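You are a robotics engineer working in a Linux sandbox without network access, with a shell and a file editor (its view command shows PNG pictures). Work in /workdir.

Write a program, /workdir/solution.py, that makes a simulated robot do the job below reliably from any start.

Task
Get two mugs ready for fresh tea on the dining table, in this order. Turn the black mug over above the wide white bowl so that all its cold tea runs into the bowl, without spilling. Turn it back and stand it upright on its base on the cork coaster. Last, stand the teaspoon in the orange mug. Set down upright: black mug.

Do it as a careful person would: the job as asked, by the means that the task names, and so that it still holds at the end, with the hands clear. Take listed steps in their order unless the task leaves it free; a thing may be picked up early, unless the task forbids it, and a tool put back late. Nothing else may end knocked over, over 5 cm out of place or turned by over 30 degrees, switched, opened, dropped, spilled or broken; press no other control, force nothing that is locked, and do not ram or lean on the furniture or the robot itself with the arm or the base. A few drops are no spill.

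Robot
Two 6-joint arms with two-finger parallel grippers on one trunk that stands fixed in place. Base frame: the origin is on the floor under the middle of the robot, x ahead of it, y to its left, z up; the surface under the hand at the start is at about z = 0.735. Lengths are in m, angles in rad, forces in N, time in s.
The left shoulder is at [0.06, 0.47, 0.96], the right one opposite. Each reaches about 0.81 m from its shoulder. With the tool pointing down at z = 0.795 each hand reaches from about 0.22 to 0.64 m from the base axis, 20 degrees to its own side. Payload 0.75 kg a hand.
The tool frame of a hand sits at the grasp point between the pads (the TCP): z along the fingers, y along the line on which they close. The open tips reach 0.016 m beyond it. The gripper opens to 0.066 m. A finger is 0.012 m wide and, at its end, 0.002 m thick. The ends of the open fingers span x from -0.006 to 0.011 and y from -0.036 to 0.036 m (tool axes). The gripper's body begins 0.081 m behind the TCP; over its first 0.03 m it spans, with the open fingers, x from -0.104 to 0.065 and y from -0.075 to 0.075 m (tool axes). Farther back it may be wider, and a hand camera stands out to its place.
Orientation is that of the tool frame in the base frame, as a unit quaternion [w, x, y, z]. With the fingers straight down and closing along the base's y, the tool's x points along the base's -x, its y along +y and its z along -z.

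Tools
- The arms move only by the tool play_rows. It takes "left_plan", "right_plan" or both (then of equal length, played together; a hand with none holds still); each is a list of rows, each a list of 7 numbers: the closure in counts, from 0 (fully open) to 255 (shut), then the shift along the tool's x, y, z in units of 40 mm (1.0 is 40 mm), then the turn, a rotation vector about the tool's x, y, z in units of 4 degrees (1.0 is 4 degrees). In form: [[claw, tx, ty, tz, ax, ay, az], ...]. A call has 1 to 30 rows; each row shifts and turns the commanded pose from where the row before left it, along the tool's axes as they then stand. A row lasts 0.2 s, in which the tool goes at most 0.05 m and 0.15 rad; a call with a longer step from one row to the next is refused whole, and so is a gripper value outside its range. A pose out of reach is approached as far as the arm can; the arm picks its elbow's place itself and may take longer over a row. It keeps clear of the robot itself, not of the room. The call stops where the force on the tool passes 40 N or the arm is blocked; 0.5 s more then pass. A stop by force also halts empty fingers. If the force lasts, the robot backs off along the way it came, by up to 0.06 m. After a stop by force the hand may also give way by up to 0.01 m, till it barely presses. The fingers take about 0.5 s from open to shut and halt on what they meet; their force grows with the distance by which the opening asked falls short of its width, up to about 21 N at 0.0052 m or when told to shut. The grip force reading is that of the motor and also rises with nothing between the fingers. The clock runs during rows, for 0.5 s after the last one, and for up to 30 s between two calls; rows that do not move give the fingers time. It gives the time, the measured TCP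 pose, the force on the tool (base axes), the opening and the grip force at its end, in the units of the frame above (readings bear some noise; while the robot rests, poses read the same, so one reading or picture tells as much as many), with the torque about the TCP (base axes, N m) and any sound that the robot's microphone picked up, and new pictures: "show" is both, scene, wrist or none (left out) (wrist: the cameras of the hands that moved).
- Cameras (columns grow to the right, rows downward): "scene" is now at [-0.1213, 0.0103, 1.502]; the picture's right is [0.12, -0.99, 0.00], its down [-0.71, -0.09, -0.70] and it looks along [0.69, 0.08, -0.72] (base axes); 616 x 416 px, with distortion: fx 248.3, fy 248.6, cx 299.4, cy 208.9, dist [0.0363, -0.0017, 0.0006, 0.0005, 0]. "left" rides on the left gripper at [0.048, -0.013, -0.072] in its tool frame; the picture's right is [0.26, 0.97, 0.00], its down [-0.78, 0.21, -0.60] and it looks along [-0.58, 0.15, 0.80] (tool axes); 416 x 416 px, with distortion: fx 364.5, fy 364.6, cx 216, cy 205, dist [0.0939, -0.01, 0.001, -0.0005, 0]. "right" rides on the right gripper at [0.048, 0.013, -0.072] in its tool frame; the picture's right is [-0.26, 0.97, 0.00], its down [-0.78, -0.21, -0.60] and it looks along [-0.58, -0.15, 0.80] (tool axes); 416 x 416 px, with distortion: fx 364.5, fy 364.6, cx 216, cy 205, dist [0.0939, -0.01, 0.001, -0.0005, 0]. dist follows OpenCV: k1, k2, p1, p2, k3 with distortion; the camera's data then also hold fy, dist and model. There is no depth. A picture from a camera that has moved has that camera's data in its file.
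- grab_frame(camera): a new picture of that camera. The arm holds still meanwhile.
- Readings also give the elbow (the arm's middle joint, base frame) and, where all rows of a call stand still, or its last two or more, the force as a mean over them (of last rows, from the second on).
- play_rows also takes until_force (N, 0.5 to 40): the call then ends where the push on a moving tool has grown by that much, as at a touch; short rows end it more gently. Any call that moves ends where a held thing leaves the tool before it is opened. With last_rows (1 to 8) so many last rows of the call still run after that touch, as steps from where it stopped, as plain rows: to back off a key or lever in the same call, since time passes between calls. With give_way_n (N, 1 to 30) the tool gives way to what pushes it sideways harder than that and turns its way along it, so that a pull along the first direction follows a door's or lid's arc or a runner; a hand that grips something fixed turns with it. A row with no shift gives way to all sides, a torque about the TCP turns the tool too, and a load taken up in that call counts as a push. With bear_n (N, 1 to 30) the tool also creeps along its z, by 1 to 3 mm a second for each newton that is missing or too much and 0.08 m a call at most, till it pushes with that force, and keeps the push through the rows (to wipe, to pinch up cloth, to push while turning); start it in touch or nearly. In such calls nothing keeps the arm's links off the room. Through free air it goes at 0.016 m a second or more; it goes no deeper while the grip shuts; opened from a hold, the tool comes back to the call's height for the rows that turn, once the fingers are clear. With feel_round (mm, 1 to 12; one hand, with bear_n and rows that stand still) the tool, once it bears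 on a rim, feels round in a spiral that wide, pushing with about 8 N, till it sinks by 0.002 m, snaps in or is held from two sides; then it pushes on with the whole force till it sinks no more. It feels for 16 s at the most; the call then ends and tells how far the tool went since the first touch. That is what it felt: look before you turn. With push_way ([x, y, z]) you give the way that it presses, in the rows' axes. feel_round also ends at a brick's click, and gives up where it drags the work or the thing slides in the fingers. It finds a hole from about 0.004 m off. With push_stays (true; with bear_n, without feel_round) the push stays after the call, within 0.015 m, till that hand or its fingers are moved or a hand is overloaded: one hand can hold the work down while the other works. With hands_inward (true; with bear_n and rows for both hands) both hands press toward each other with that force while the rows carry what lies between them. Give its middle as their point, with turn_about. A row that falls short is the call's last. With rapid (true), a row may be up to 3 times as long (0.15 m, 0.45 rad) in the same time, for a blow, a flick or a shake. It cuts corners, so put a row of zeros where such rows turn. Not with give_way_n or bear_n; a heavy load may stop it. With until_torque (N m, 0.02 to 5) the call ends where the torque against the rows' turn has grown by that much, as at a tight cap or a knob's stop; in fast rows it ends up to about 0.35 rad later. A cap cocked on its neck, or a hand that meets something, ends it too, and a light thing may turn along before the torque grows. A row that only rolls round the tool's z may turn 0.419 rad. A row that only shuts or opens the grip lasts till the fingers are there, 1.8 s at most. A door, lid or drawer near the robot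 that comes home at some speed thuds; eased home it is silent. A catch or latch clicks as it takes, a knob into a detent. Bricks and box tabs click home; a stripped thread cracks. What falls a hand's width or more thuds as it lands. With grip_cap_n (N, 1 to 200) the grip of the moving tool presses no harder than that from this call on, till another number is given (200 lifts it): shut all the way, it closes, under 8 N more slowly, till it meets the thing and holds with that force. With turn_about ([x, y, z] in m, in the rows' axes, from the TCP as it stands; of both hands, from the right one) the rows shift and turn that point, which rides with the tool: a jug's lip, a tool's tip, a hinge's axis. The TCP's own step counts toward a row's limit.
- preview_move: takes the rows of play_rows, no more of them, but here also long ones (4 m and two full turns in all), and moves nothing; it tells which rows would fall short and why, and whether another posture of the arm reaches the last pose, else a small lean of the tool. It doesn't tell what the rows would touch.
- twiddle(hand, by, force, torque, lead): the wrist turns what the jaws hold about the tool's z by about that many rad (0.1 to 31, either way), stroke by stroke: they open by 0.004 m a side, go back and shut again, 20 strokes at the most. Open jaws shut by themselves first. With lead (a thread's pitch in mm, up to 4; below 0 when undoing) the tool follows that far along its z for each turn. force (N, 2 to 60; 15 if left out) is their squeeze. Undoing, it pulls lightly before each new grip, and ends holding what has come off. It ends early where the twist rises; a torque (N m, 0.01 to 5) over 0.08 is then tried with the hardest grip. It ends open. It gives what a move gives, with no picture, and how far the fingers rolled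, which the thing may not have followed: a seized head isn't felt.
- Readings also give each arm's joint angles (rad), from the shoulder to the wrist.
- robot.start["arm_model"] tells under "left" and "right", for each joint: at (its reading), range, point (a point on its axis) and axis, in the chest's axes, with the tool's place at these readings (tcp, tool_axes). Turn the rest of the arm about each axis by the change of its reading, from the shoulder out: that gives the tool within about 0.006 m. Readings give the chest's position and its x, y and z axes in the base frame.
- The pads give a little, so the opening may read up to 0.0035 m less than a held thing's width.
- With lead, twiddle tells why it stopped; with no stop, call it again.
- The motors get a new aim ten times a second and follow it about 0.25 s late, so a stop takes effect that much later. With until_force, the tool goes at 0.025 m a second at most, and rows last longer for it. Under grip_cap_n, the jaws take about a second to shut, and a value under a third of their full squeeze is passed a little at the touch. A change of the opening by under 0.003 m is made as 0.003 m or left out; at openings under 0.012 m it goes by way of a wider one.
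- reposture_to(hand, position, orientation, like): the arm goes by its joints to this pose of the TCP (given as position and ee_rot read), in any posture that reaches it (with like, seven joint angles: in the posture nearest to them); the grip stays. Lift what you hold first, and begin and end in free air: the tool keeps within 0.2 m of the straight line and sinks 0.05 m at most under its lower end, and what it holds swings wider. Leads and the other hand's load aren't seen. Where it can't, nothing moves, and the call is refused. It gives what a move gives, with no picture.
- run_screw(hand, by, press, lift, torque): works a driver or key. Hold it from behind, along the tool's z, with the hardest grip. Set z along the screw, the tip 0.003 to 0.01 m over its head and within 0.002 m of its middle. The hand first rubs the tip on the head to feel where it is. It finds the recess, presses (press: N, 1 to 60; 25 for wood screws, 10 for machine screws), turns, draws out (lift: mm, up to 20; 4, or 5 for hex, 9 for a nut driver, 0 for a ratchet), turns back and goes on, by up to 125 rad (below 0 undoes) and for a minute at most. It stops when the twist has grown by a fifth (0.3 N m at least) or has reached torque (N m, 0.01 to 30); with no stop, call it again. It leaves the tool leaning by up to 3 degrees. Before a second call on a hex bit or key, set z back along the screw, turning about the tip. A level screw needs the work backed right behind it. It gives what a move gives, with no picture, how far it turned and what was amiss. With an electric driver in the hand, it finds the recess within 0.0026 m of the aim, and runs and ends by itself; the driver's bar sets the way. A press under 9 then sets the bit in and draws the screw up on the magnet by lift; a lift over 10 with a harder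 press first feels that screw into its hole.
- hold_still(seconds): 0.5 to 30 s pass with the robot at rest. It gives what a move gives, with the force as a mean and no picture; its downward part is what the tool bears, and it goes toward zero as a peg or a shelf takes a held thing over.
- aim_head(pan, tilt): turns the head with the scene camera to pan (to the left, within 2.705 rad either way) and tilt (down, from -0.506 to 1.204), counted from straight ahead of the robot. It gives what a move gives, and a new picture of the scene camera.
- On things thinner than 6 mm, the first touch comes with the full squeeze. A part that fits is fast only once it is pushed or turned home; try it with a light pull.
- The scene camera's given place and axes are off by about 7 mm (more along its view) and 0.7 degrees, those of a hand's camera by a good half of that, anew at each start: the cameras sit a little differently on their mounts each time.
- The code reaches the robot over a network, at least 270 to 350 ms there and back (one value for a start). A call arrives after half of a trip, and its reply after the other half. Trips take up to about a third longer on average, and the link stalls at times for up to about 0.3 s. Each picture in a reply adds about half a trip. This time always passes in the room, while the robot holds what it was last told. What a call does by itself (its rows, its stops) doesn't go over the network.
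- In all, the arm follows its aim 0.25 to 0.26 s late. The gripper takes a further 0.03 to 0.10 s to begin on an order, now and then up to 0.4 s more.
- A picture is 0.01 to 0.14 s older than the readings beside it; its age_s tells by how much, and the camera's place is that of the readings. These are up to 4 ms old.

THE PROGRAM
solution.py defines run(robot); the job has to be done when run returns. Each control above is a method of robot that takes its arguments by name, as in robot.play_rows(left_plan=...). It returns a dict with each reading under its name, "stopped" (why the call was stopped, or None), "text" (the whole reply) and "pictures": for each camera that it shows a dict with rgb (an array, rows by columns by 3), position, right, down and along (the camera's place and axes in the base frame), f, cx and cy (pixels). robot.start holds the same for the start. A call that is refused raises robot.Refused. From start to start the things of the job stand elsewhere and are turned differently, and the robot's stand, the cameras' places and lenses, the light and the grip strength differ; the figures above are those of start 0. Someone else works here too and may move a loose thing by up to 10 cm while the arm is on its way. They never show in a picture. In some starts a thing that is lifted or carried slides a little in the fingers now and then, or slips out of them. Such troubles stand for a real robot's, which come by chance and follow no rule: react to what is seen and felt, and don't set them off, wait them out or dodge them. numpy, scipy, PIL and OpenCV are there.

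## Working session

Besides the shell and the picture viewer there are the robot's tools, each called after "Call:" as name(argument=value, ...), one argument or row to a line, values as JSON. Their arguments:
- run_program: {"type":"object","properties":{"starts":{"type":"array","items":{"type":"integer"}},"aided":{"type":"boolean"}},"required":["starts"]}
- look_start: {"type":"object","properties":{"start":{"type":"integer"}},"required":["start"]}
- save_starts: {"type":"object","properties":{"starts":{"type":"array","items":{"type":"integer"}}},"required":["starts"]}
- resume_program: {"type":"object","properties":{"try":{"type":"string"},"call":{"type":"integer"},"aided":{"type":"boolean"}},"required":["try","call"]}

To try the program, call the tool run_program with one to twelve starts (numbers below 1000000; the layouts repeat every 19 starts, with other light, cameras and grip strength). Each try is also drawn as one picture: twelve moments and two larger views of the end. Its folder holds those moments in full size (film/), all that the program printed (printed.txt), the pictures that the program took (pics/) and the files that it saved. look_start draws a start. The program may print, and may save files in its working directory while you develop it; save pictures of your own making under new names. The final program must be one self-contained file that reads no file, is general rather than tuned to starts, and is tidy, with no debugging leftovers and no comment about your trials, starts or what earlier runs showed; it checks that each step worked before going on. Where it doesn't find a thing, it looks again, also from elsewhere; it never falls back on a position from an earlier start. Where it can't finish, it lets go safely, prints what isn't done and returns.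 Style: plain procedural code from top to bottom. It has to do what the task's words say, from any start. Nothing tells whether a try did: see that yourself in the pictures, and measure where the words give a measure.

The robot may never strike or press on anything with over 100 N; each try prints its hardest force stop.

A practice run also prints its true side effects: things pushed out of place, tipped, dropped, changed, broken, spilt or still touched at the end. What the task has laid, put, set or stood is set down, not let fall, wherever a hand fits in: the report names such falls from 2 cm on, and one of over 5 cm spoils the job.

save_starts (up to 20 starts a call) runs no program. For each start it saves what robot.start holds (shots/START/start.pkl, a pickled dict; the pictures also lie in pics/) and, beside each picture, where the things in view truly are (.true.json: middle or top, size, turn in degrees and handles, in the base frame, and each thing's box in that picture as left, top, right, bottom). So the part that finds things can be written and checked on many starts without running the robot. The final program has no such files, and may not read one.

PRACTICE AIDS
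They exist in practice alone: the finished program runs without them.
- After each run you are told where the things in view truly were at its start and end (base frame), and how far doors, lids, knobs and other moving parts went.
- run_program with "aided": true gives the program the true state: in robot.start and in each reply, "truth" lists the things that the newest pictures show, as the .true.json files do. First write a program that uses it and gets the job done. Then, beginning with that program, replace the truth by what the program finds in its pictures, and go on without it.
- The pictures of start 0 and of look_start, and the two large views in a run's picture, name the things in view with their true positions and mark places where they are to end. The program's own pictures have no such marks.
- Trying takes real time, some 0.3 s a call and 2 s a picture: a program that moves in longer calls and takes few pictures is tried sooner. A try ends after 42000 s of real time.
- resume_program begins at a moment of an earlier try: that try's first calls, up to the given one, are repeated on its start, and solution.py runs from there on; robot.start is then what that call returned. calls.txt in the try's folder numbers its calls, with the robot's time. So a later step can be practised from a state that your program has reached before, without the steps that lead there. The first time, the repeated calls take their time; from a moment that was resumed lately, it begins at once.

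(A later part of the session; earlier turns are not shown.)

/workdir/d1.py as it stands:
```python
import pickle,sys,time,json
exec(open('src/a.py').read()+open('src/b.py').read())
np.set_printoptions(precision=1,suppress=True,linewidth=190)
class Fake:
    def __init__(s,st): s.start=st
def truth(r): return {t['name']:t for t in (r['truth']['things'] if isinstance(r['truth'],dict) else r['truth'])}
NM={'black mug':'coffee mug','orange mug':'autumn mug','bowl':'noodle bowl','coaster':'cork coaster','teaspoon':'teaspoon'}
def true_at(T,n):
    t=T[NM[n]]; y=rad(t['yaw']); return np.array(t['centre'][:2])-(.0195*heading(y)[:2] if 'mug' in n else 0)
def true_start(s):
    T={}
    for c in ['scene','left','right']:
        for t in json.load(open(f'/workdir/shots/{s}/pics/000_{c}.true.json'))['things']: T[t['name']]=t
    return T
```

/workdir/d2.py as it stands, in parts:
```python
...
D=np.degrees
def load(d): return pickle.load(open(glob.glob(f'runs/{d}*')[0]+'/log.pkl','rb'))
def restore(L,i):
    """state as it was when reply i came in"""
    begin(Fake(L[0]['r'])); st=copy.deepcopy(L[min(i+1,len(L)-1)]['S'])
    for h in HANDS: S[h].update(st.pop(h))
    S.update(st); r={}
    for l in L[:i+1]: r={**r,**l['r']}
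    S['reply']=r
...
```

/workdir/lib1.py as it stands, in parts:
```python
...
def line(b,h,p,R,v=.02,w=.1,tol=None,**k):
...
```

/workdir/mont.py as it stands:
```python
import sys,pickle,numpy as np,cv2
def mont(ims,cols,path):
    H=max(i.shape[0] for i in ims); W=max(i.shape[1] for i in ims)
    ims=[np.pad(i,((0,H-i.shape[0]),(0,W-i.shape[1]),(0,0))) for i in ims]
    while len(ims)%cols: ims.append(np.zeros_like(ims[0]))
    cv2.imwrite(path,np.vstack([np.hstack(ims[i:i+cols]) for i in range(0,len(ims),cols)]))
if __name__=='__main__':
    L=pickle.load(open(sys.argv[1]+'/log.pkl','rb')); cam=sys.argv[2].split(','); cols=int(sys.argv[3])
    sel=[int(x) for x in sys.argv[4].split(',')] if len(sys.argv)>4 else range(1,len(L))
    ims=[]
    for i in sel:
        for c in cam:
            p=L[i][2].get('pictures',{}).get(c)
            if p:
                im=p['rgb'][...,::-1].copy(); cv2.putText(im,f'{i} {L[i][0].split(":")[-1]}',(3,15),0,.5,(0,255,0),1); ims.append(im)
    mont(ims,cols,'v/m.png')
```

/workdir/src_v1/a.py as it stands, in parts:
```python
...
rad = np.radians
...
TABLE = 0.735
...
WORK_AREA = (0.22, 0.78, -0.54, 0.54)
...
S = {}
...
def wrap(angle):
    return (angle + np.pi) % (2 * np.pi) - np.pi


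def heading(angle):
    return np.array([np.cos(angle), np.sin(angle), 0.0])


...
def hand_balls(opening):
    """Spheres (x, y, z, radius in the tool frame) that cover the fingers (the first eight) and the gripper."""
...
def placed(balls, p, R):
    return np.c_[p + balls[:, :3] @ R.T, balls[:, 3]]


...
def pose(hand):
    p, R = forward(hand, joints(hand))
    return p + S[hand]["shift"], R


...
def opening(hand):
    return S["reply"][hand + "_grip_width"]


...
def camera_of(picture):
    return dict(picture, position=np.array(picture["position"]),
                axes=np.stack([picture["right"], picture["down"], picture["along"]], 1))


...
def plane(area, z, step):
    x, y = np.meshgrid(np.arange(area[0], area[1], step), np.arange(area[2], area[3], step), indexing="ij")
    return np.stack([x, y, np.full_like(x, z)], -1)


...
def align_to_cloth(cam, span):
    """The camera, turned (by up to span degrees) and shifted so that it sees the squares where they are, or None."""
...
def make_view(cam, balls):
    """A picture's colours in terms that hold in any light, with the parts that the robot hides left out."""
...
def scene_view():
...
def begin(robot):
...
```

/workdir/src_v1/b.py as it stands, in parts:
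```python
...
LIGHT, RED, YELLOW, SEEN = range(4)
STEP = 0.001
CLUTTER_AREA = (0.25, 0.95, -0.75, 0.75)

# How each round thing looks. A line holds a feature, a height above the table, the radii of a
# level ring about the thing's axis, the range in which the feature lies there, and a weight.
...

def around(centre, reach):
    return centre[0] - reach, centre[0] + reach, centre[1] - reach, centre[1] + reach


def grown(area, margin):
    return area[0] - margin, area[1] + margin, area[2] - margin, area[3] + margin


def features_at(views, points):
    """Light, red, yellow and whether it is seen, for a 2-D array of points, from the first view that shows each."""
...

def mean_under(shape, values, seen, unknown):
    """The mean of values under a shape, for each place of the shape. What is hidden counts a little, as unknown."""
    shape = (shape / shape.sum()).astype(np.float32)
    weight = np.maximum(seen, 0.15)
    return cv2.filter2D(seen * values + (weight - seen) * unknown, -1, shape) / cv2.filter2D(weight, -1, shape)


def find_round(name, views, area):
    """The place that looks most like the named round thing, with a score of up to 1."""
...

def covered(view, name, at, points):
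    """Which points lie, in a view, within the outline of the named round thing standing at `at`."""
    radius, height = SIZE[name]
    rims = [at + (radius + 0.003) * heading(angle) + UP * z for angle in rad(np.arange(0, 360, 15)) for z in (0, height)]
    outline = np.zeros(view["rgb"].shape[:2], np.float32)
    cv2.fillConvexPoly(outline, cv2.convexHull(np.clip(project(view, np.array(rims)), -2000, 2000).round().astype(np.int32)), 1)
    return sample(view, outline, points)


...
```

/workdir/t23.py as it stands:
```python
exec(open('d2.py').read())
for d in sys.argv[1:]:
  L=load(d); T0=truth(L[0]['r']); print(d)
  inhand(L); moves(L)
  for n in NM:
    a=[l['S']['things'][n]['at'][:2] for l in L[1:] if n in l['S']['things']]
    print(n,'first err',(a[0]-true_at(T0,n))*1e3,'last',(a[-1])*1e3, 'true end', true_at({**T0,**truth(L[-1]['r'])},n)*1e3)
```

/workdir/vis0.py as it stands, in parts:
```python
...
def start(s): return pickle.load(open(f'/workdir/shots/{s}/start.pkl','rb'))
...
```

View /workdir/v/m.png

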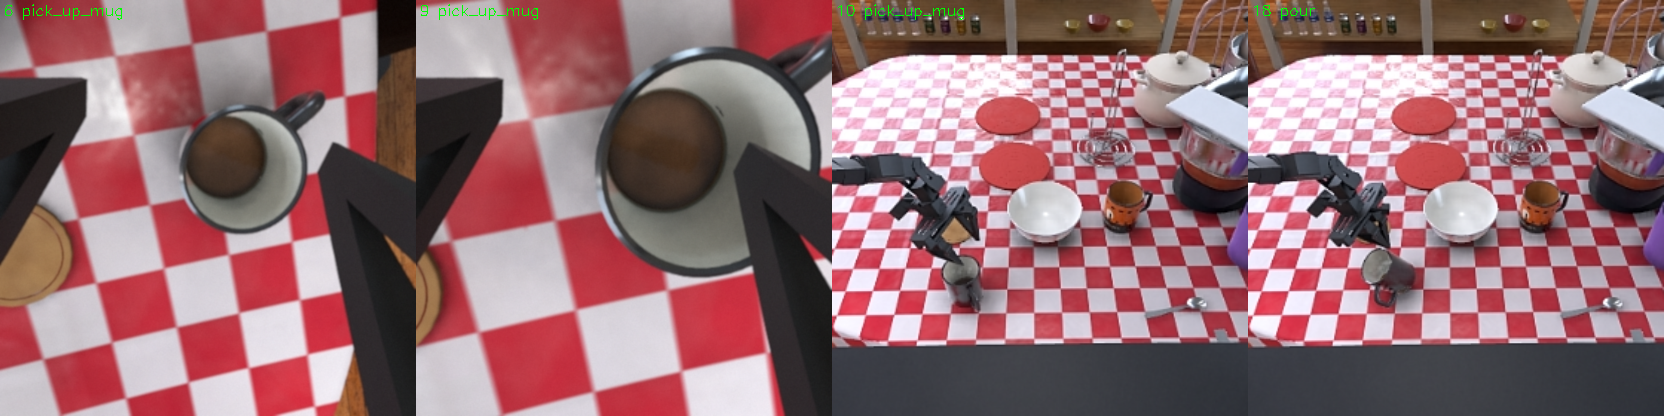

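```bash
cd /workdir; cat > t28.py <<'E'
exec(open('d2.py').read())
for d in sorted(glob.glob('runs/'+sys.argv[1]+'*')):
    L=pickle.load(open(d+'/log.pkl','rb')); T0={**truth(L[0]['r']),**truth(L[4]['r'])}
    st=L[5]['S']; E={n:(st['things'][n]['at'][:2]-true_at(T0,n))*1e3 for n in NM}; off=np.median(list(E.values()),0)
    print(d[5:],'off',off,'res',' '.join(f"{n[:3]}{(E[n]-off).round().astype(int)}{st['things'][n]['score']:.2f}" for n in NM),'| L',L[-1]['S']['left']['shift']*1e3-np.r_[off,0],'R',L[-1]['S']['right']['shift']*1e3-np.r_[off,0],
      'ang',D(wrap(st['things']['black mug']['angle']-rad(T0['coffee mug']['yaw']))).round(),D(wrap(st['things']['teaspoon']['angle']-rad(T0['teaspoon']['yaw']+90))).round())
E
python t28.py 012 | sed 's/  */ /g'; python t23.py 012_start{11,9,8} | grep -v "clip\|teaspoon" | cut -c1-140 | awk '!/stand_mug/ || NR%4==0'
```

```text
012_start10 off [ 17. -23.] res bla[ 0 -1]0.77 ora[ 0 -2]0.86 bow[2 1]0.91 coa[0 0]0.98 tea[0 3]0.50 | L [ 4.5 -1.9 1.1] R [-10.7 11.4 -0.4] ang 2.0 0.0
012_start11 off [ 19. -11.] res bla[ 1 -1]0.80 ora[ 1 -1]0.86 bow[0 1]0.89 coa[-1 0]0.99 tea[-2 1]0.48 | L [-8.1 1.6 -0.3] R [-0.5 4.2 0.4] ang -3.0 -1.0
012_start12 off [6. 0.7] res bla[1 0]0.79 ora[ 0 -1]0.87 bow[0 2]0.89 coa[ 0 -1]0.99 tea[-1 0]0.58 | L [-5.1 -8.8 0.3] R [ 9.4 -3.3 1.3] ang -2.0 2.0
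012_start13 off [ 1.1 -8. ] res bla[ 1 -1]0.81 ora[0 0]0.85 bow[-5 1]0.90 coa[-2 0]0.98 tea[1 0]0.56 | L [ 2.5 1.2 -0.5] R [-6.7 0. -0.2] ang -2.0 2.0
012_start2 off [-1. 2.5] res bla[117 -47]0.68 ora[-3 0]0.84 bow[0 0]0.90 coa[-1 -1]0.98 tea[1 1]0.56 | L [ 7.2 -0.1 -0.4] R [ 0.1 9.3 -0.2] ang 141.0 1.0
012_start3 off [11. -1.] res bla[ 0 -1]0.75 ora[ 0 -1]0.87 bow[-5 0]0.89 coa[0 0]0.99 tea[3 3]0.59 | L [0.1 2.6 0.5] R [-1.7 2.1 -0.6] ang -2.0 -2.0
012_start4 off [ 6. -10.] res bla[-1 0]0.73 ora[0 0]0.79 bow[-2 -1]0.89 coa[0 1]0.98 tea[ 1 -1]0.62 | L [-2.6 1. 0.2] R [-4.1 7.4 -0.1] ang 0.0 3.0
012_start5 off [4.1 1.6] res bla[0 0]0.68 ora[1 1]0.81 bow[0 2]0.91 coa[ 1 -1]0.98 tea[ 0 -1]0.49 | L [2.1 3.8 0.4] R [ 0.3 -1.9 1.3] ang 3.0 0.0
012_start6 off [ -7. -11.] res bla[1 0]0.78 ora[ 0 -1]0.83 bow[2 0]0.88 coa[ 0 -1]0.99 tea[-116 796]0.40 | L [-4.1 -3.9 -0.8] R [ 1.4 -0.4 1. ] ang 1.0 6.0
012_start7 off [-4.7 10. ] res bla[1 1]0.77 ora[0 0]0.85 bow[0 0]0.91 coa[-1 -1]0.99 tea[3 4]0.61 | L [-4.2 -1.9 0.8] R [ 2.5 -2.1 0.9] ang 2.0 -3.0
012_start8 off [-1.5 -2. ] res bla[2 1]0.75 ora[ 0 -1]0.84 bow[4 1]0.87 coa[-1 -1]0.97 tea[-2 0]0.52 | L [ 1.1 -3.1 -0.6] R [ 7.4 0.1 -0.9] ang 2.0 -4.0
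012_start9 off [ 4.4 -3.1] res bla[2 0]0.74 ora[0 0]0.86 bow[5 1]0.89 coa[ 0 -1]0.98 tea[0 2]0.33 | L [ 0. 3.5 -0.5] R [ 2.6 -2.3 0.8] ang 4.0 -2.0
012_start11
    14 pick_up_mug centre [ 0.6 41.8 35.4] handle [47.1 61.9 48.7] tilt 0 model 1.0 low 0.77
    15 pour centre [ 1.  41.8 34.5] handle [47.1 61.9 48.7] tilt 0 model 1.0 low 0.77
    16 pour centre [ 1.2 42.4 35.5] handle [47.4 62.7 49.7] tilt 0 model 1.0 low 0.856
    17 pour centre [ 2.  43.7 34.9] handle [47.2 63.2 48.4] tilt 1 model 1.0 low 0.858
    18 pour centre [ 1.4 42.9 35.9] handle [46.7 62.3 49.7] tilt 1 model 0.0 low 0.861
    19 pour centre [ 0.5 45.7 34.4] handle [46.7 65.2 48.6] tilt 2 model 0.0 low 0.862
    20 pour centre [ 1.7 46.9 34.7] handle [47.9 67.6 48.1] tilt 28 model 28.0 low 0.838
    21 pour centre [ 1.7 46.9 34.7] handle [47.9 67.6 48.1] tilt 28 model 28.0 low 0.838
    22 pour centre [ 4.3 46.3 34. ] handle [50.4 66.9 46.8] tilt 50 model 49.0 low 0.827
    23 pour centre [ 4.3 46.3 34. ] handle [50.4 66.9 46.8] tilt 50 model 49.0 low 0.827
    24 pour centre [ 7.8 44.9 32.6] handle [53.6 64.8 46.1] tilt 80 model 81.0 low 0.821
    25 pour centre [ 7.8 44.9 32.6] handle [53.4 65.  45.1] tilt 80 model 81.0 low 0.821
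    26 pour centre [13.6 41.  31.6] handle [61.4 58.  40.9] tilt 107 model 113.0 low 0.818
    27 pour centre [ 8.5 39.5 32.4] handle [56.9 55.4 41.4] tilt 137 model 143.0 low 0.87
    28 pour centre [ 7.9 39.5 32.1] handle [55.7 55.9 41.2] tilt 158 model 163.0 low 0.937
    29 pour centre [ 7.5 39.9 31.8] handle [55.3 56.1 40.8] tilt 158 model 163.0 low 0.937
    30 pour centre [13.5 41.3 31.3] handle [61.4 58.1 39.6] tilt 105 model 111.0 low 0.823
    31 pour centre [ 9.1 48.2 34.1] handle [57.1 64.8 43. ] tilt 53 model 51.0 low 0.86
    32 pour centre [ 5.5 46.3 35.5] handle [52.9 64.4 44.9] tilt 6 model 1.0 low 0.868
    36 stand_mug_on_coaster centre [ 6.  42.6 36.8] handle [54.3 60.6 43. ] tilt 11 model 0.0 low 0.84
    40 stand_mug_on_coaster centre [ 5.3 42.8 36.2] handle [53.3 60.6 42.7] tilt 10 model 1.0 low 0.749
    44 stand_mug_on_coaster centre [ 5.2 43.5 37. ] handle [53.5 60.5 43. ] tilt 10 model 0.0 low 0.74
    48 stand_mug_on_coaster centre [ 6.3 43.2 35.8] handle [54.7 59.9 42.3] tilt 11 model 0.0 low 0.737
black mug first err [ 19.7 -11.6] last [683. 250.] true end [678.  258.5]
orange mug first err [ 19.8 -12.1] last [ 580. -257.] true end [ 559.2 -242.9]
bowl first err [ 19. -10.] last [427.  -4.] true end [412.   5.]
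coaster first err [ 18. -11.] last [683. 250.] true end [664. 261.]
012_start9
    15 pick_up_mug centre [-25.4 -44.1  26.6] handle [-67.5 -63.4   4.8] tilt 5 model 1.0 low 0.761
    16 pour centre [-25.4 -44.1  26.6] handle [-67.5 -63.4   4.8] tilt 5 model 1.0 low 0.761
    17 pour centre [-24.3 -44.4  25.8] handle [-67.9 -64.    4.1] tilt 5 model 1.0 low 0.848
    18 pour centre [-24.  -44.9  26.5] handle [-67.4 -64.6   4.9] tilt 7 model 1.0 low 0.856
    19 pour centre [-22.8 -45.   26.6] handle [-65.9 -64.3   5.7] tilt 6 model 1.0 low 0.853
    20 pour centre [-28.8 -37.7  23.9] handle [-72.8 -56.6   2.7] tilt 6 model 1.0 low 0.853
    21 pour centre [-30.1 -40.4  22.5] handle [-72.2 -59.9   1.2] tilt 32 model 27.0 low 0.819
    22 pour centre [-30.7 -40.8  23.2] handle [-74.2 -60.6   1.9] tilt 32 model 27.0 low 0.818
    23 pour centre [-28.  -42.9  21.5] handle [-70.2 -62.8   0.2] tilt 54 model 52.0 low 0.792
    24 pour centre [-28.  -42.9  21.5] handle [-70.2 -62.8   0.2] tilt 54 model 52.0 low 0.792
    25 pour centre [-27.1 -44.8  20. ] handle [-70.2 -66.3  -1.5] tilt 79 model 83.0 low 0.825
    26 pour centre [-27.1 -44.8  20. ] handle [-69.3 -66.3  -1.9] tilt 79 model 83.0 low 0.825
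    27 pour centre [-25.1 -48.1  20.2] handle [-68.2 -70.4   1.8] tilt 103 model 113.0 low 0.854
    28 pour centre [-24.6 -49.9  21.5] handle [-67.2 -72.2   2.6] tilt 131 model 143.0 low 0.888
    29 pour centre [-23.9 -52.5  23.5] handle [-66.8 -74.3   3.9] tilt 152 model 163.0 low 0.947
    30 pour centre [-23.4 -52.1  23.4] handle [-66.4 -74.    4. ] tilt 152 model 164.0 low 0.947
    31 pour centre [-23.3 -48.1  23.5] handle [-67.4 -69.7   8. ] tilt 100 model 111.0 low 0.853
    32 pour centre [-22.9 -44.3  24.4] handle [-67.8 -65.2   9.1] tilt 58 model 54.0 low 0.832
    33 pour centre [-23.6 -41.1  26.5] handle [-68.1 -61.5  11.5] tilt 16 model 1.0 low 0.856
    34 stand_mug_on_coaster centre [-23.6 -41.1  26.5] handle [-69.3 -62.1  10.9] tilt 15 model 1.0 low 0.856
    38 stand_mug_on_coaster centre [-25.1 -46.4  28.6] handle [-70.8 -67.8  17. ] tilt 19 model 0.0 low 0.767
    42 stand_mug_on_coaster centre [-25.  -45.6  28.1] handle [-71.  -66.5  16.6] tilt 18 model 0.0 low 0.731
    46 stand_mug_on_coaster centre [-25.9 -46.5  29.1] handle [-71.8 -67.3  17.2] tilt 19 model 0.0 low 0.726
    50 stand_mug_on_coaster centre [-14.8 -44.3  31.9] handle [-51.2 -75.4  12.5] tilt 8 model 1.0 low 0.734
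black mug first err [ 6.  -3.5] last [557. 158.] true end [581.7 165.6]
orange mug first err [ 4.4 -3.1] last [ 627. -231.] true end [ 622.6 -225.9]
bowl first err [ 9. -2.] last [422. -34.] true end [422. -28.]
coaster first err [ 4. -4.] last [558. 158.] true end [555. 161.]
012_start8
    17 pick_up_mug centre [-13.3 -55.9  29.8] handle [ -23.3 -105.6   19.6] tilt 3 model 1.0 low 0.766
    18 pour centre [-14.1 -55.4  29.4] handle [ -24.1 -105.2   19.3] tilt 3 model 1.0 low 0.766
    19 pour centre [-15.  -54.4  29.6] handle [ -24.9 -104.4   20.2] tilt 3 model 1.0 low 0.853
    20 pour centre [-14.4 -52.1  29.7] handle [ -24.4 -101.6   19.9] tilt 4 model 0.0 low 0.855
    21 pour centre [-15.1 -51.2  29.2] handle [ -24.7 -100.8   19.3] tilt 4 model 1.0 low 0.856
    22 pour centre [-17.4 -43.2  28.1] handle [-27.5 -92.7  19. ] tilt 4 model 1.0 low 0.856
    23 pour centre [-23.4 -45.7  27.6] handle [-32.1 -94.7  18.2] tilt 31 model 28.0 low 0.821
    24 pour centre [-24.  -46.1  28.3] handle [-33.4 -95.4  19.6] tilt 31 model 28.0 low 0.819
    25 pour centre [-25.1 -49.1  27.7] handle [-35.  -98.5  17.6] tilt 51 model 50.0 low 0.809
    26 pour centre [-25.1 -49.1  27.7] handle [-35.  -98.5  17.6] tilt 51 model 50.0 low 0.809
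    27 pour centre [-25.2 -57.   25.3] handle [ -35.  -106.2   14.1] tilt 79 model 80.0 low 0.82
    28 pour centre [-25.2 -57.   25.3] handle [ -33.7 -106.1   14.5] tilt 79 model 80.0 low 0.821
    29 pour centre [-19.2 -60.8  24.5] handle [ -28.1 -110.2   12.8] tilt 109 model 113.0 low 0.827
    30 pour centre [-17.3 -62.1  25.6] handle [ -25.8 -111.5   13.3] tilt 138 model 143.0 low 0.886
    31 pour centre [-13.5 -63.   26.3] handle [ -23.1 -112.4   14.8] tilt 158 model 163.0 low 0.956
    32 pour centre [-13.2 -62.7  26.9] handle [ -22.9 -112.2   15.5] tilt 158 model 163.0 low 0.957
    33 pour centre [-19.5 -61.5  24.2] handle [ -28.5 -110.6   11.9] tilt 107 model 111.0 low 0.827
    34 pour centre [-23.9 -49.7  27.3] handle [-32.9 -99.4  16.5] tilt 52 model 50.0 low 0.843
    35 pour centre [-15.9 -43.5  29.6] handle [-26.1 -94.   19.7] tilt 6 model 0.0 low 0.87
    39 stand_mug_on_coaster centre [-20.7 -47.   25.9] handle [-30.4 -97.2  17. ] tilt 5 model 1.0 low 0.846
    43 stand_mug_on_coaster centre [-20.3 -47.4  26.8] handle [-29.6 -97.6  16.8] tilt 6 model 0.0 low 0.757
    47 stand_mug_on_coaster centre [-20.4 -47.9  25.9] handle [-29.7 -98.1  16.6] tilt 5 model 0.0 low 0.746
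    51 stand_mug_on_coaster centre [-20.1 -47.8  26.4] handle [-29.3 -98.   17. ] tilt 6 model 0.0 low 0.738
black mug first err [ 0.4 -1.3] last [552. 173.] true end [562.5 170.2]
orange mug first err [-1.5 -3.3] last [ 619. -193.] true end [ 620.5 -189.7]
bowl first err [ 2. -1.] last [504. -23.] true end [509. -17.]
coaster first err [-3. -3.] last [552. 173.] true end [556. 176.]
```

```bash
cd /workdir; python - <<'E'
exec(open('d2.py').read())
ims=[]
for s in (2,6,5,9,4,12):
    L=load(f'012_start{s}'); im=L[4]['r']['pictures']['scene']['rgb'][90:290,150:480,::-1]; ims.append(cv2.resize(im,None,fx=2,fy=2,interpolation=cv2.INTER_CUBIC))
mont(ims,3,'v/m.png')
E
```

```text
(no output)
```

View /workdir/v/m.png

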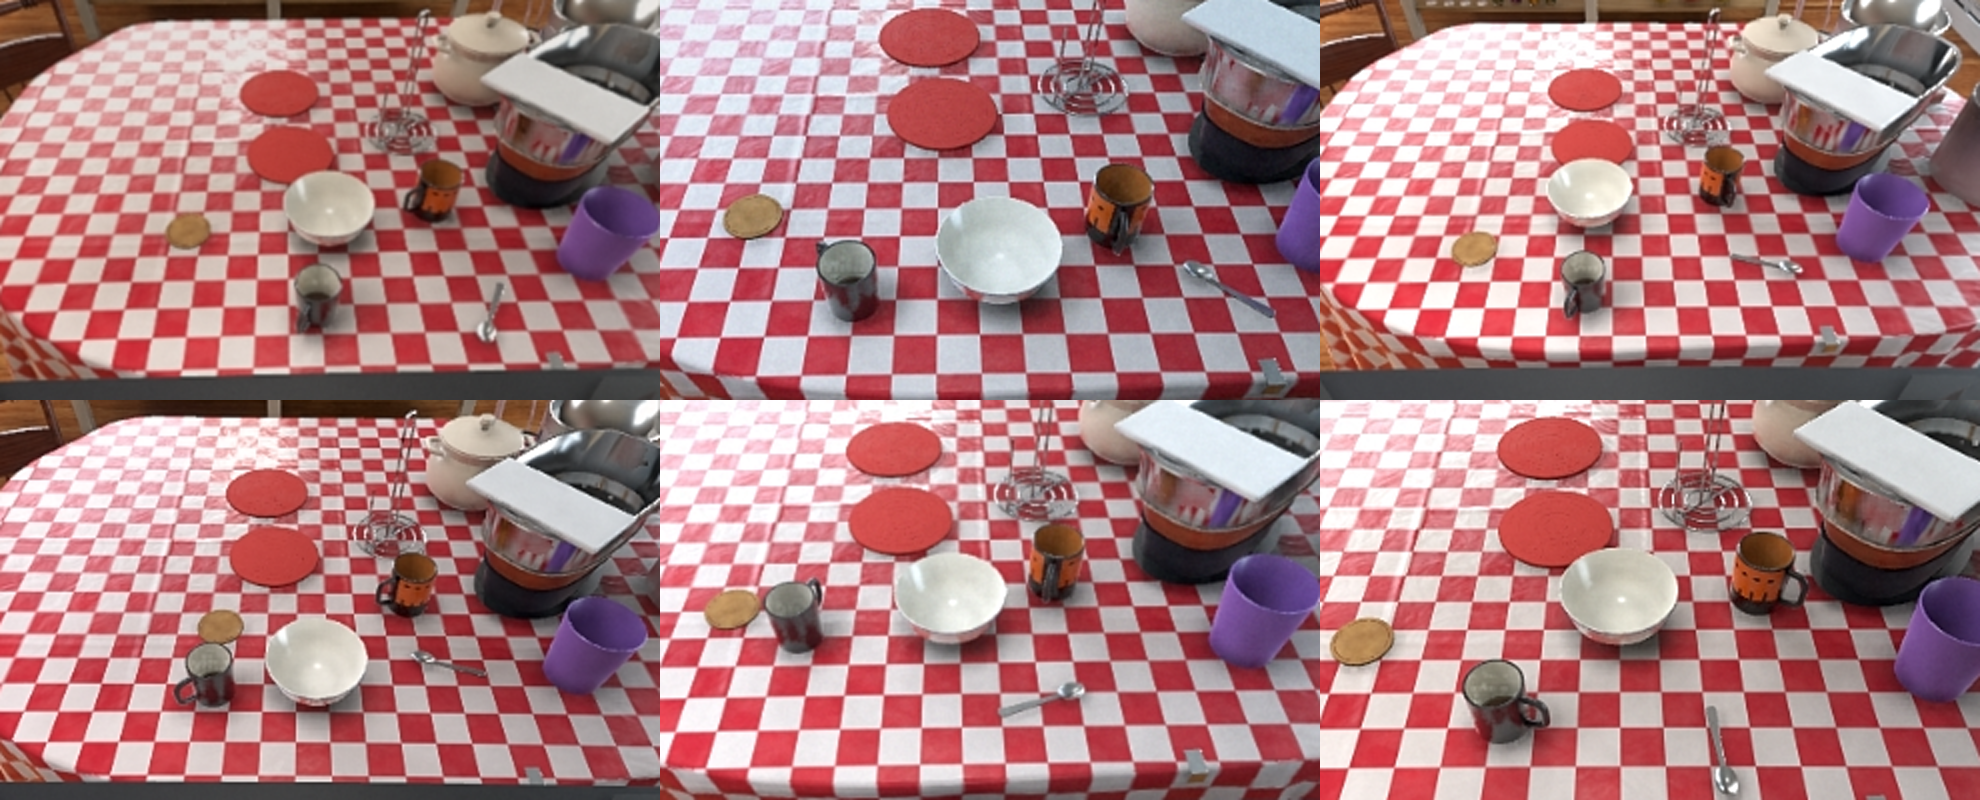

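Call:
save_starts(
  starts=[100,101,102,103,104,105,106,107,108,109,110,111,112,113,114,115,116,117,118,119],
)

```text
shots/100: start.pkl, pics/000_scene.true.json, pics/000_right.true.json, pics/000_left.true.json
shots/101: start.pkl, pics/000_scene.true.json, pics/000_right.true.json, pics/000_left.true.json
shots/102: start.pkl, pics/000_scene.true.json, pics/000_right.true.json, pics/000_left.true.json
shots/103: start.pkl, pics/000_scene.true.json, pics/000_right.true.json, pics/000_left.true.json
shots/104: start.pkl, pics/000_scene.true.json, pics/000_right.true.json, pics/000_left.true.json
shots/105: start.pkl, pics/000_scene.true.json, pics/000_right.true.json, pics/000_left.true.json
shots/106: start.pkl, pics/000_scene.true.json, pics/000_right.true.json, pics/000_left.true.json
shots/107: start.pkl, pics/000_scene.true.json, pics/000_right.true.json, pics/000_left.true.json
shots/108: start.pkl, pics/000_scene.true.json, pics/000_right.true.json, pics/000_left.true.json
shots/109: start.pkl, pics/000_scene.true.json, pics/000_right.true.json, pics/000_left.true.json
shots/110: start.pkl, pics/000_scene.true.json, pics/000_right.true.json, pics/000_left.true.json
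shots/111: start.pkl, pics/000_scene.true.json, pics/000_right.true.json, pics/000_left.true.json
shots/112: start.pkl, pics/000_scene.true.json, pics/000_right.true.json, pics/000_left.true.json
shots/113: start.pkl, pics/000_scene.true.json, pics/000_right.true.json, pics/000_left.true.json
shots/114: start.pkl, pics/000_scene.true.json, pics/000_right.true.json, pics/000_left.true.json
shots/115: start.pkl, pics/000_scene.true.json, pics/000_right.true.json, pics/000_left.true.json
shots/116: start.pkl, pics/000_scene.true.json, pics/000_right.true.json, pics/000_left.true.json
shots/117: start.pkl, pics/000_scene.true.json, pics/000_right.true.json, pics/000_left.true.json
shots/118: start.pkl, pics/000_scene.true.json, pics/000_right.true.json, pics/000_left.true.json
shots/119: start.pkl, pics/000_scene.true.json, pics/000_right.true.json, pics/000_left.true.json
```

```bash
cd /workdir; cat > mkviews.py <<'E'
# cache of views with true places (in the program's frame)
exec(open('d2.py').read())
import os
def slim(v): return {k:(x.astype(np.float16) if k=='features' else x) for k,x in v.items()}
def standing(T):
    o={}
    for n in NM:
        t=T.get(NM[n])
        if t and (t['tilt']<3 and t['foot_top_z'][0]<.743 and (n!='teaspoon' or t['centre'][2]<.745)): o[n]=(true_at(T,n),rad(t['yaw']))
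    return o
os.makedirs('views',exist_ok=True)
for d in sorted(glob.glob('runs/'+sys.argv[1]+'*')) if sys.argv[1]!='shots' else []:
    L=pickle.load(open(d+'/log.pkl','rb')); T={**truth(L[0]['r']),**truth(L[4]['r'])}
    st=L[5]['S']; off=np.median([(st['things'][n]['at'][:2]-true_at(T,n)) for n in NM],0); out=[]
    for i,l in enumerate(L):
        T={**T,**(truth(l['r']) if l['r'].get('truth') else {})}
        if i<4 or not l['r'].get('pictures'): continue
        restore(L,i)
        for c in l['r']['pictures']:
            if c=='scene': v=scene_view()
            else:
                p,R=pose(c); arm=S[c]; cam=camera_of(l['r']['pictures'][c]); cam=dict(cam,position=p+R@arm['mount'],axes=R@arm['camera']['axes'])
                if opening(c)<.0645: continue
                cam=align_to_cloth(cam,3) or cam; R=cam['axes']@arm['camera']['axes'].T; p=cam['position']-R@arm['mount']
                v=make_view(cam,placed(hand_balls(opening(c))[:8],p,R))
            out.append(dict(run=d[5:],i=i,cam=c,where=l['where'],view=slim(v),origin=S['origin'],true={n:(a+off,y) for n,(a,y) in standing(T).items()},T=T,off=off))
    pickle.dump(out,open(f'views/{d[5:]}.pkl','wb')); print(d,len(out),end='; ')
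if sys.argv[1]=='shots':
  out=[]
  for s in sorted(int(x) for x in os.listdir('shots')):
    begin(Fake(pickle.load(open(f'shots/{s}/start.pkl','rb')))); T=true_start(s); v=scene_view()
    E=[]
    for n in ('bowl','coaster','orange mug'):
        if NM[n] in T:
            r=find_round(n,[v],around(true_at(T,n),.04)); E.append((r['score'],r['at'][:2]-true_at(T,n)))
    off=np.median([e for sc,e in E if sc>.78] or [max(E,key=lambda e:e[0])[1]],0)
    out.append(dict(run=f'shot{s}',i=0,cam='scene',where='start',view=slim(v),origin=S['origin'],true={n:(a+off,y) for n,(a,y) in standing(T).items()},T=T,off=off))
  pickle.dump(out,open('views/shots.pkl','wb'))
E
(python mkviews.py 012 &  python mkviews.py 009; wait)
```

```text
runs/009_start0 22; runs/009_start1 22; runs/009_start2 9; runs/009_start3 15; runs/012_start10 6; runs/012_start11 28; runs/012_start12 9; runs/012_start13 9; runs/012_start2 12; runs/012_start3 28; runs/012_start4 9; runs/012_start5 9; runs/012_start6 9; runs/012_start7 8; runs/012_start8 34; runs/012_start9 28; 
```

```bash
cd /workdir; python mkviews.py shots; cat > vw.py <<'E'
exec(open('d2.py').read())
def allviews(pat='*'):
    V=[]
    for f in sorted(glob.glob(f'views/{pat}.pkl')): V+=pickle.load(open(f,'rb'))
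    for v in V: v['view']['features']=v['view']['features'].astype(np.float32)
    return V
E
cat > t29.py <<'E'
exec(open('vw.py').read())
np.set_printoptions(precision=2,suppress=True,linewidth=220)
V=allviews()
A=rad(np.arange(0,360,10))
def prof(n,cam,z,rs):
    out=[]
    for v in V:
        if n not in v['true'] or (v['cam']=='scene')!=(cam=='scene') or (cam=='scene' and v['i']>4): continue
        at=np.r_[v['true'][n][0],TABLE+z]; P=at+np.array([[r*heading(a) for a in A] for r in rs]); f=features_at([v['view']],P)
        f[f[...,3]<.9]=np.nan; out.append(f)
    out=np.concatenate(out,1)
    for k,nm in enumerate(('L','R','Y')):
        print(n,cam,z,nm,' '.join('%d:%.2f/%.2f/%.2f'%(r*1e3,*np.nanpercentile(out[j,:,k],[15,50,85])) for j,r in enumerate(rs)))
for cam in('scene','wrist'):
    prof('black mug',cam,.092,[.01,.025,.031,.0375,.045,.052]); prof('black mug',cam,.0,[.005,.015,.025,.033,.05]); prof('black mug',cam,.02,[.005,.015,.025,.033])
    prof('orange mug',cam,.105,[.01,.03,.036,.0415,.05]); prof('orange mug',cam,.04,[.005,.02,.035]); prof('orange mug',cam,.0,[.005,.02,.035,.05])
E
python t29.py 2>/dev/null
```

```text
black mug scene 0.092 L 10:-0.60/-0.47/-0.37 25:-0.71/-0.40/-0.27 31:-0.93/-0.35/-0.21 37:-1.02/-0.64/-0.39 45:-0.93/-0.16/0.06 52:-0.84/-0.10/0.08
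black mug scene 0.092 R 10:-0.06/-0.03/-0.01 25:-0.05/-0.03/-0.00 31:-0.05/-0.02/0.02 37:-0.02/0.06/0.18 45:-0.01/0.14/0.49 52:-0.01/0.16/0.54
black mug scene 0.092 Y 10:0.07/0.08/0.09 25:0.06/0.08/0.09 31:0.05/0.06/0.08 37:-0.01/0.02/0.04 45:-0.04/-0.02/-0.00 52:-0.05/-0.02/-0.01
black mug scene 0.0 L 5:-1.12/-1.02/-0.90 15:-1.21/-1.03/-0.88 25:-1.22/-1.02/-0.80 33:-1.15/-0.87/-0.54 50:-0.72/-0.40/-0.10
black mug scene 0.0 R 5:0.00/0.08/0.36 15:0.02/0.16/0.41 25:0.02/0.18/0.44 33:0.02/0.14/0.53 50:-0.02/0.10/0.54
black mug scene 0.0 Y 5:-0.04/-0.02/-0.01 15:-0.04/-0.02/-0.01 25:-0.05/-0.02/-0.01 33:-0.05/-0.02/-0.00 50:-0.04/-0.02/0.04
black mug scene 0.02 L 5:-1.13/-1.02/-0.92 15:-1.24/-1.03/-0.89 25:-1.34/-1.01/-0.78 33:-1.10/-0.85/-0.57
black mug scene 0.02 R 5:0.03/0.13/0.31 15:0.03/0.12/0.35 25:0.02/0.13/0.37 33:-0.01/0.09/0.42
black mug scene 0.02 Y 5:-0.03/-0.02/-0.01 15:-0.04/-0.02/0.00 25:-0.04/-0.02/0.05 33:-0.04/-0.02/0.08
orange mug scene 0.105 L 10:-0.96/-0.80/-0.65 30:-1.05/-0.76/-0.45 36:-1.05/-0.78/-0.45 41:-1.00/-0.75/-0.47 50:-0.57/-0.31/-0.12
orange mug scene 0.105 R 10:0.32/0.34/0.36 30:0.31/0.33/0.35 36:0.25/0.30/0.33 41:0.16/0.27/0.36 50:0.03/0.36/0.52
orange mug scene 0.105 Y 10:0.26/0.28/0.29 30:0.25/0.27/0.28 36:0.18/0.21/0.24 41:0.05/0.11/0.15 50:-0.03/0.00/0.16
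orange mug scene 0.04 L 5:-0.78/-0.39/-0.31 20:-0.93/-0.42/-0.25 35:-1.10/-0.54/-0.19
orange mug scene 0.04 R 5:0.44/0.48/0.51 20:0.37/0.45/0.49 35:0.24/0.40/0.47
orange mug scene 0.04 Y 5:0.16/0.20/0.23 20:0.14/0.19/0.23 35:0.09/0.17/0.21
orange mug scene 0.0 L 5:-1.17/-0.66/-0.37 20:-1.60/-1.11/-0.33 35:-1.42/-1.11/-0.32 50:-0.78/-0.48/-0.27
orange mug scene 0.0 R 5:0.32/0.41/0.47 20:0.13/0.41/0.49 35:0.10/0.40/0.51 50:0.02/0.39/0.57
orange mug scene 0.0 Y 5:0.09/0.16/0.21 20:0.01/0.11/0.22 35:-0.02/0.02/0.20 50:-0.04/-0.01/0.17
black mug wrist 0.092 L 10:-1.38/-1.06/-0.64 25:-1.10/-0.57/-0.40 31:-1.10/-0.42/-0.17 37:-1.40/-1.16/-0.39 45:-0.57/-0.21/-0.03 52:-0.43/-0.15/-0.00
black mug wrist 0.092 R 10:-0.02/0.14/0.19 25:-0.03/-0.01/0.18 31:-0.03/-0.02/0.15 37:-0.05/-0.01/0.07 45:-0.00/0.15/0.63 52:-0.00/0.15/0.63
black mug wrist 0.092 Y 10:0.07/0.11/0.14 25:0.06/0.08/0.14 31:0.04/0.07/0.12 37:-0.04/-0.00/0.06 45:-0.05/-0.02/0.01 52:-0.05/-0.02/0.00
black mug wrist 0.0 L 5:-1.24/-1.06/-0.87 15:-1.23/-1.02/-0.75 25:-1.29/-1.09/-0.78 33:-1.51/-1.25/-0.69 50:-0.77/-0.42/-0.20
black mug wrist 0.0 R 5:0.04/0.18/0.22 15:0.11/0.18/0.22 25:0.10/0.18/0.21 33:0.00/0.11/0.18 50:-0.03/-0.00/0.43
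black mug wrist 0.0 Y 5:0.03/0.13/0.16 15:0.05/0.14/0.16 25:0.06/0.13/0.16 33:-0.01/0.09/0.14 50:-0.03/0.01/0.08
black mug wrist 0.02 L 5:-1.17/-1.06/-0.89 15:-1.20/-1.04/-0.78 25:-1.34/-1.16/-0.82 33:-1.39/-1.04/-0.58
black mug wrist 0.02 R 5:0.14/0.18/0.22 15:0.13/0.18/0.22 25:0.11/0.17/0.21 33:-0.03/0.02/0.13
black mug wrist 0.02 Y 5:0.05/0.13/0.15 15:0.05/0.13/0.16 25:0.04/0.12/0.16 33:-0.01/0.07/0.11
orange mug wrist 0.105 L 10:-1.04/-0.69/-0.43 30:-0.99/-0.62/-0.37 36:-1.00/-0.61/-0.31 41:-1.23/-0.91/-0.65 50:-1.61/-0.34/-0.02
orange mug wrist 0.105 R 10:0.34/0.37/0.39 30:0.32/0.35/0.37 36:0.29/0.32/0.36 41:0.05/0.17/0.27 50:0.00/0.32/0.52
orange mug wrist 0.105 Y 10:0.25/0.28/0.29 30:0.25/0.28/0.29 36:0.21/0.26/0.28 41:0.01/0.08/0.15 50:-0.06/-0.01/0.17
orange mug wrist 0.04 L 5:-0.58/-0.20/-0.09 20:-1.18/-0.30/-0.05 35:-1.25/-0.37/-0.05
orange mug wrist 0.04 R 5:0.41/0.49/0.52 20:0.24/0.49/0.52 35:0.19/0.47/0.52
orange mug wrist 0.04 Y 5:0.12/0.20/0.26 20:0.07/0.20/0.25 35:0.04/0.18/0.25
orange mug wrist 0.0 L 5:-1.61/-1.53/-0.50 20:-1.61/-1.49/-0.43 35:-1.60/-1.32/-0.23 50:-0.91/-0.42/-0.09
orange mug wrist 0.0 R 5:0.04/0.17/0.43 20:0.13/0.44/0.55 35:0.03/0.37/0.56 50:-0.00/0.30/0.59
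orange mug wrist 0.0 Y 5:-0.01/0.02/0.10 20:-0.02/0.03/0.20 35:-0.02/0.01/0.19 50:-0.04/-0.00/0.16
```

```bash
cd /workdir; python - <<'E'
b=open('src/b.py').read()
i=b.index('# How each round thing looks'); j=b.index('def around(')
b=b[:i]+'''# How each round thing looks. A line holds a feature, a height above the table, the radii of a level
# ring about the thing's axis, a value of the feature that is wrong there, one that is right, and a weight.
LOOKS = {
    "black mug": [(LIGHT, 0.092, 0.036, 0.039, -0.3, -0.9, 2.0), (LIGHT, 0.092, 0.026, 0.033, -1.0, -0.45, 1.5),
                  (LIGHT, 0.092, 0.042, 0.047, -0.9, -0.4, 0.5), (RED, 0.092, 0.0, 0.033, 0.35, 0.18, 1.0),
                  (YELLOW, 0.092, 0.0, 0.033, 0.01, 0.05, 1.5), (LIGHT, 0.01, 0.0, 0.028, -0.4, -0.8, 2.0)],
    "orange mug": [(YELLOW, 0.105, 0.0, 0.037, 0.1, 0.23, 2.0), (RED, 0.105, 0.0, 0.037, 0.15, 0.3, 1.0),
                   (YELLOW, 0.105, 0.045, 0.054, 0.2, 0.05, 1.5), (LIGHT, 0.105, 0.04, 0.043, -0.3, -0.8, 1.0),
                   (YELLOW, 0.04, 0.0, 0.03, 0.04, 0.16, 1.0), (RED, 0.04, 0.0, 0.03, 0.25, 0.4, 1.0)],
    "bowl": [(RED, 0.076, 0.068, 0.085, 0.2, 0.05, 3.0), (LIGHT, 0.076, 0.068, 0.085, -0.9, -0.4, 1.0),
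             (RED, 0.076, 0.0, 0.068, 0.35, 0.2, 2.0), (RED, 0.076, 0.089, 0.1, 0.1, 0.25, 1.0)],
    "coaster": [(YELLOW, 0.006, 0.0, 0.046, 0.06, 0.18, 2.0), (RED, 0.006, 0.0, 0.046, 0.42, 0.3, 1.0),
                (RED, 0.006, 0.0, 0.046, 0.05, 0.15, 1.0), (YELLOW, 0.006, 0.049, 0.06, 0.17, 0.05, 1.5)],
}
ENOUGH = {"black mug": 0.0, "orange mug": 0.0, "bowl": 0.0, "coaster": 0.0, "teaspoon": 0.0}


'''+b[j:]
i=b.index('def mean_under('); j=b.index('def covered(')
b=b[:i]+'''def mean_under(shape, values, seen):
    """The mean of values under a shape, for each place of the shape. What is hidden counts a little, as one half."""
    shape = (shape / shape.sum()).astype(np.float32)
    weight = np.maximum(seen, HID)
    return cv2.filter2D(seen * values + (weight - seen) * 0.5, -1, shape) / cv2.filter2D(weight, -1, shape)


def round_scores(name, views, area):
    """For each millimetre of an area, how much it looks like the named round thing standing there, from 0 to 1."""
    margin = round(max(line[3] for line in LOOKS[name]) / STEP)
    radii = np.hypot(*np.mgrid[-margin:margin + 1, -margin:margin + 1]) * STEP
    layers = {z: features_at(views, plane(grown(area, margin * STEP), TABLE + z, STEP)) for z in {line[1] for line in LOOKS[name]}}
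    score = 0
    for feature, z, inner, outer, wrong, right, weight in LOOKS[name]:
        fits = np.clip((layers[z][..., feature] - wrong) / (right - wrong), 0.02, 1)
        score = score + weight * np.log(mean_under((radii >= inner) & (radii <= outer), fits, layers[z][..., SEEN]))
    return np.exp(score[margin:-margin, margin:-margin] / sum(line[-1] for line in LOOKS[name]))


def find_round(name, views, area):
    score = round_scores(name, views, area)
    i, j = np.unravel_index(score.argmax(), score.shape)
    return dict(at=np.array([area[0] + i * STEP, area[2] + j * STEP, TABLE]), score=score[i, j])


'''+b[j:]
b=b.replace('STEP = 0.001\n','STEP = 0.001\nHID = 0.25\n')
open('src/b.py','w').write(b)
E
cat > t30.py <<'E'
exec(open('vw.py').read())
cv2.setNumThreads(1)
V=allviews()
names=sys.argv[1].split(','); verbose=len(sys.argv)>2
def cases(n):
    for k,v in enumerate(V):
        if n not in v['true']: continue
        w=v['where']; prev=V[k-1] if k and V[k-1]['run']==v['run'] and V[k-1]['i']==v['i']-1 and V[k-1]['cam']!='scene' else None
        if v['cam']!='scene': continue
        if w=='start': yield 'start',v,[v['view']]
        elif v['i']==4: yield 'survey',v,[v['view']]
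        elif n=='black mug' and w.startswith('pick_up_mug'): yield 'pick',v,([prev['view']] if prev else [])+[v['view']]
        elif n=='black mug' and w.startswith(('stand_mug','pick_up_spoon')): yield 'oncoaster',v,[v['view']]
        elif n=='bowl' and w.startswith('pour'): yield 'pour',v,[v['view']]
        elif n=='coaster' and w.startswith('stand_mug') and 'black mug' not in v['true']: yield ('low' if 'set_mug' in w else 'hover'),v,[v['view']]
        elif n=='orange mug' and w.startswith('stand_spoon') and prev and prev['cam']=='left': yield 'watch',v,[prev['view'],v['view']]
        elif n=='orange mug' and w.startswith('stand_spoon'): yield 'sceneonly',v,[v['view']]
for n in names:
    R={}
    for kind,v,views in cases(n):
        S['origin']=v['origin']; at=v['true'][n][0]; area=WORK_AREA if kind in('start','survey') else around(at,.13)
        sc=round_scores(n,views,area); P=plane(area,0,STEP)[:sc.shape[0],:sc.shape[1],:2]; sc=sc[:P.shape[0],:P.shape[1]]; d=np.linalg.norm(P-at,axis=-1)
        a=np.unravel_index(np.where(d<.025,sc,0).argmax(),sc.shape); f=np.unravel_index(np.where(d>=.025,sc,0).argmax(),sc.shape); g=np.unravel_index(np.where(d>=.07,sc,0).argmax(),sc.shape)
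        R.setdefault(kind,[]).append((sc[a],d[a]*1e3,sc[f],sc[g],v['run'],v['i'],(P[g]).round(2)))
    for kind,r in R.items():
        a=np.array([x[:4] for x in r]); pc=lambda x,p:' '.join('%.2f'%y for y in np.percentile(x,p))
        print(f"{n} {kind} N{len(r)} true {pc(a[:,0],[0,10,50,100])} | err {pc(a[:,1],[50,90,100])} | far false {pc(a[:,3],[50,90,100])} | margin {pc(a[:,0]-a[:,2],[0,10,50])}")
        if verbose:
            for x in sorted(r,key=lambda x:x[0]-x[2])[:3]: print('     ',x[4],x[5],'%.2f %.1f %.2f %.2f'%x[:4],'%.2f %.2f'%tuple(x[6]))
E
(python t30.py "black mug,bowl" > v/o1.txt & python t30.py "orange mug,coaster" > v/o2.txt; wait); cat v/o1.txt v/o2.txt
```

```text
black mug survey N16 true 0.77 0.79 0.87 0.90 | err 1.28 1.60 2.05 | far false 0.72 0.73 0.74 | margin 0.04 0.06 0.15
black mug pick N35 true 0.79 0.84 0.88 0.92 | err 1.41 2.24 2.83 | far false 0.48 0.56 0.65 | margin 0.14 0.18 0.23
black mug oncoaster N26 true 0.83 0.84 0.86 0.88 | err 5.39 7.00 7.07 | far false 0.37 0.45 0.45 | margin 0.18 0.18 0.19
black mug start N39 true 0.74 0.78 0.82 0.91 | err 2.24 3.98 4.74 | far false 0.69 0.72 0.73 | margin 0.05 0.07 0.13
bowl survey N16 true 0.87 0.88 0.90 0.92 | err 2.27 5.36 6.16 | far false 0.74 0.75 0.77 | margin 0.06 0.06 0.10
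bowl pour N57 true 0.73 0.83 0.88 0.92 | err 5.00 7.37 14.14 | far false 0.73 0.75 0.78 | margin -0.01 0.03 0.08
bowl start N39 true 0.82 0.88 0.90 0.93 | err 2.55 5.00 6.71 | far false 0.75 0.77 0.78 | margin 0.02 0.05 0.09
orange mug survey N16 true 0.76 0.82 0.89 0.92 | err 1.34 3.20 4.07 | far false 0.50 0.54 0.55 | margin 0.13 0.14 0.18
orange mug sceneonly N11 true 0.50 0.50 0.82 0.89 | err 2.24 24.74 24.74 | far false 0.54 0.57 0.57 | margin -0.05 -0.05 0.15
orange mug watch N8 true 0.84 0.85 0.93 0.96 | err 4.12 5.03 5.10 | far false 0.42 0.57 0.57 | margin 0.12 0.12 0.18
orange mug start N39 true 0.47 0.56 0.80 0.92 | err 2.33 22.48 24.96 | far false 0.59 0.61 0.63 | margin -0.11 -0.03 0.12
coaster survey N16 true 0.95 0.97 0.98 0.99 | err 1.01 1.89 2.07 | far false 0.88 0.89 0.90 | margin 0.06 0.08 0.10
coaster hover N14 true 0.92 0.96 0.98 0.98 | err 1.00 1.82 2.00 | far false 0.58 0.59 0.61 | margin 0.16 0.22 0.23
coaster low N8 true 0.78 0.78 0.88 0.96 | err 1.00 1.59 2.00 | far false 0.58 0.58 0.58 | margin 0.14 0.15 0.17
coaster start N39 true 0.45 0.78 0.97 0.99 | err 1.58 3.78 25.00 | far false 0.81 0.88 0.91 | margin -0.29 -0.06 0.13
```

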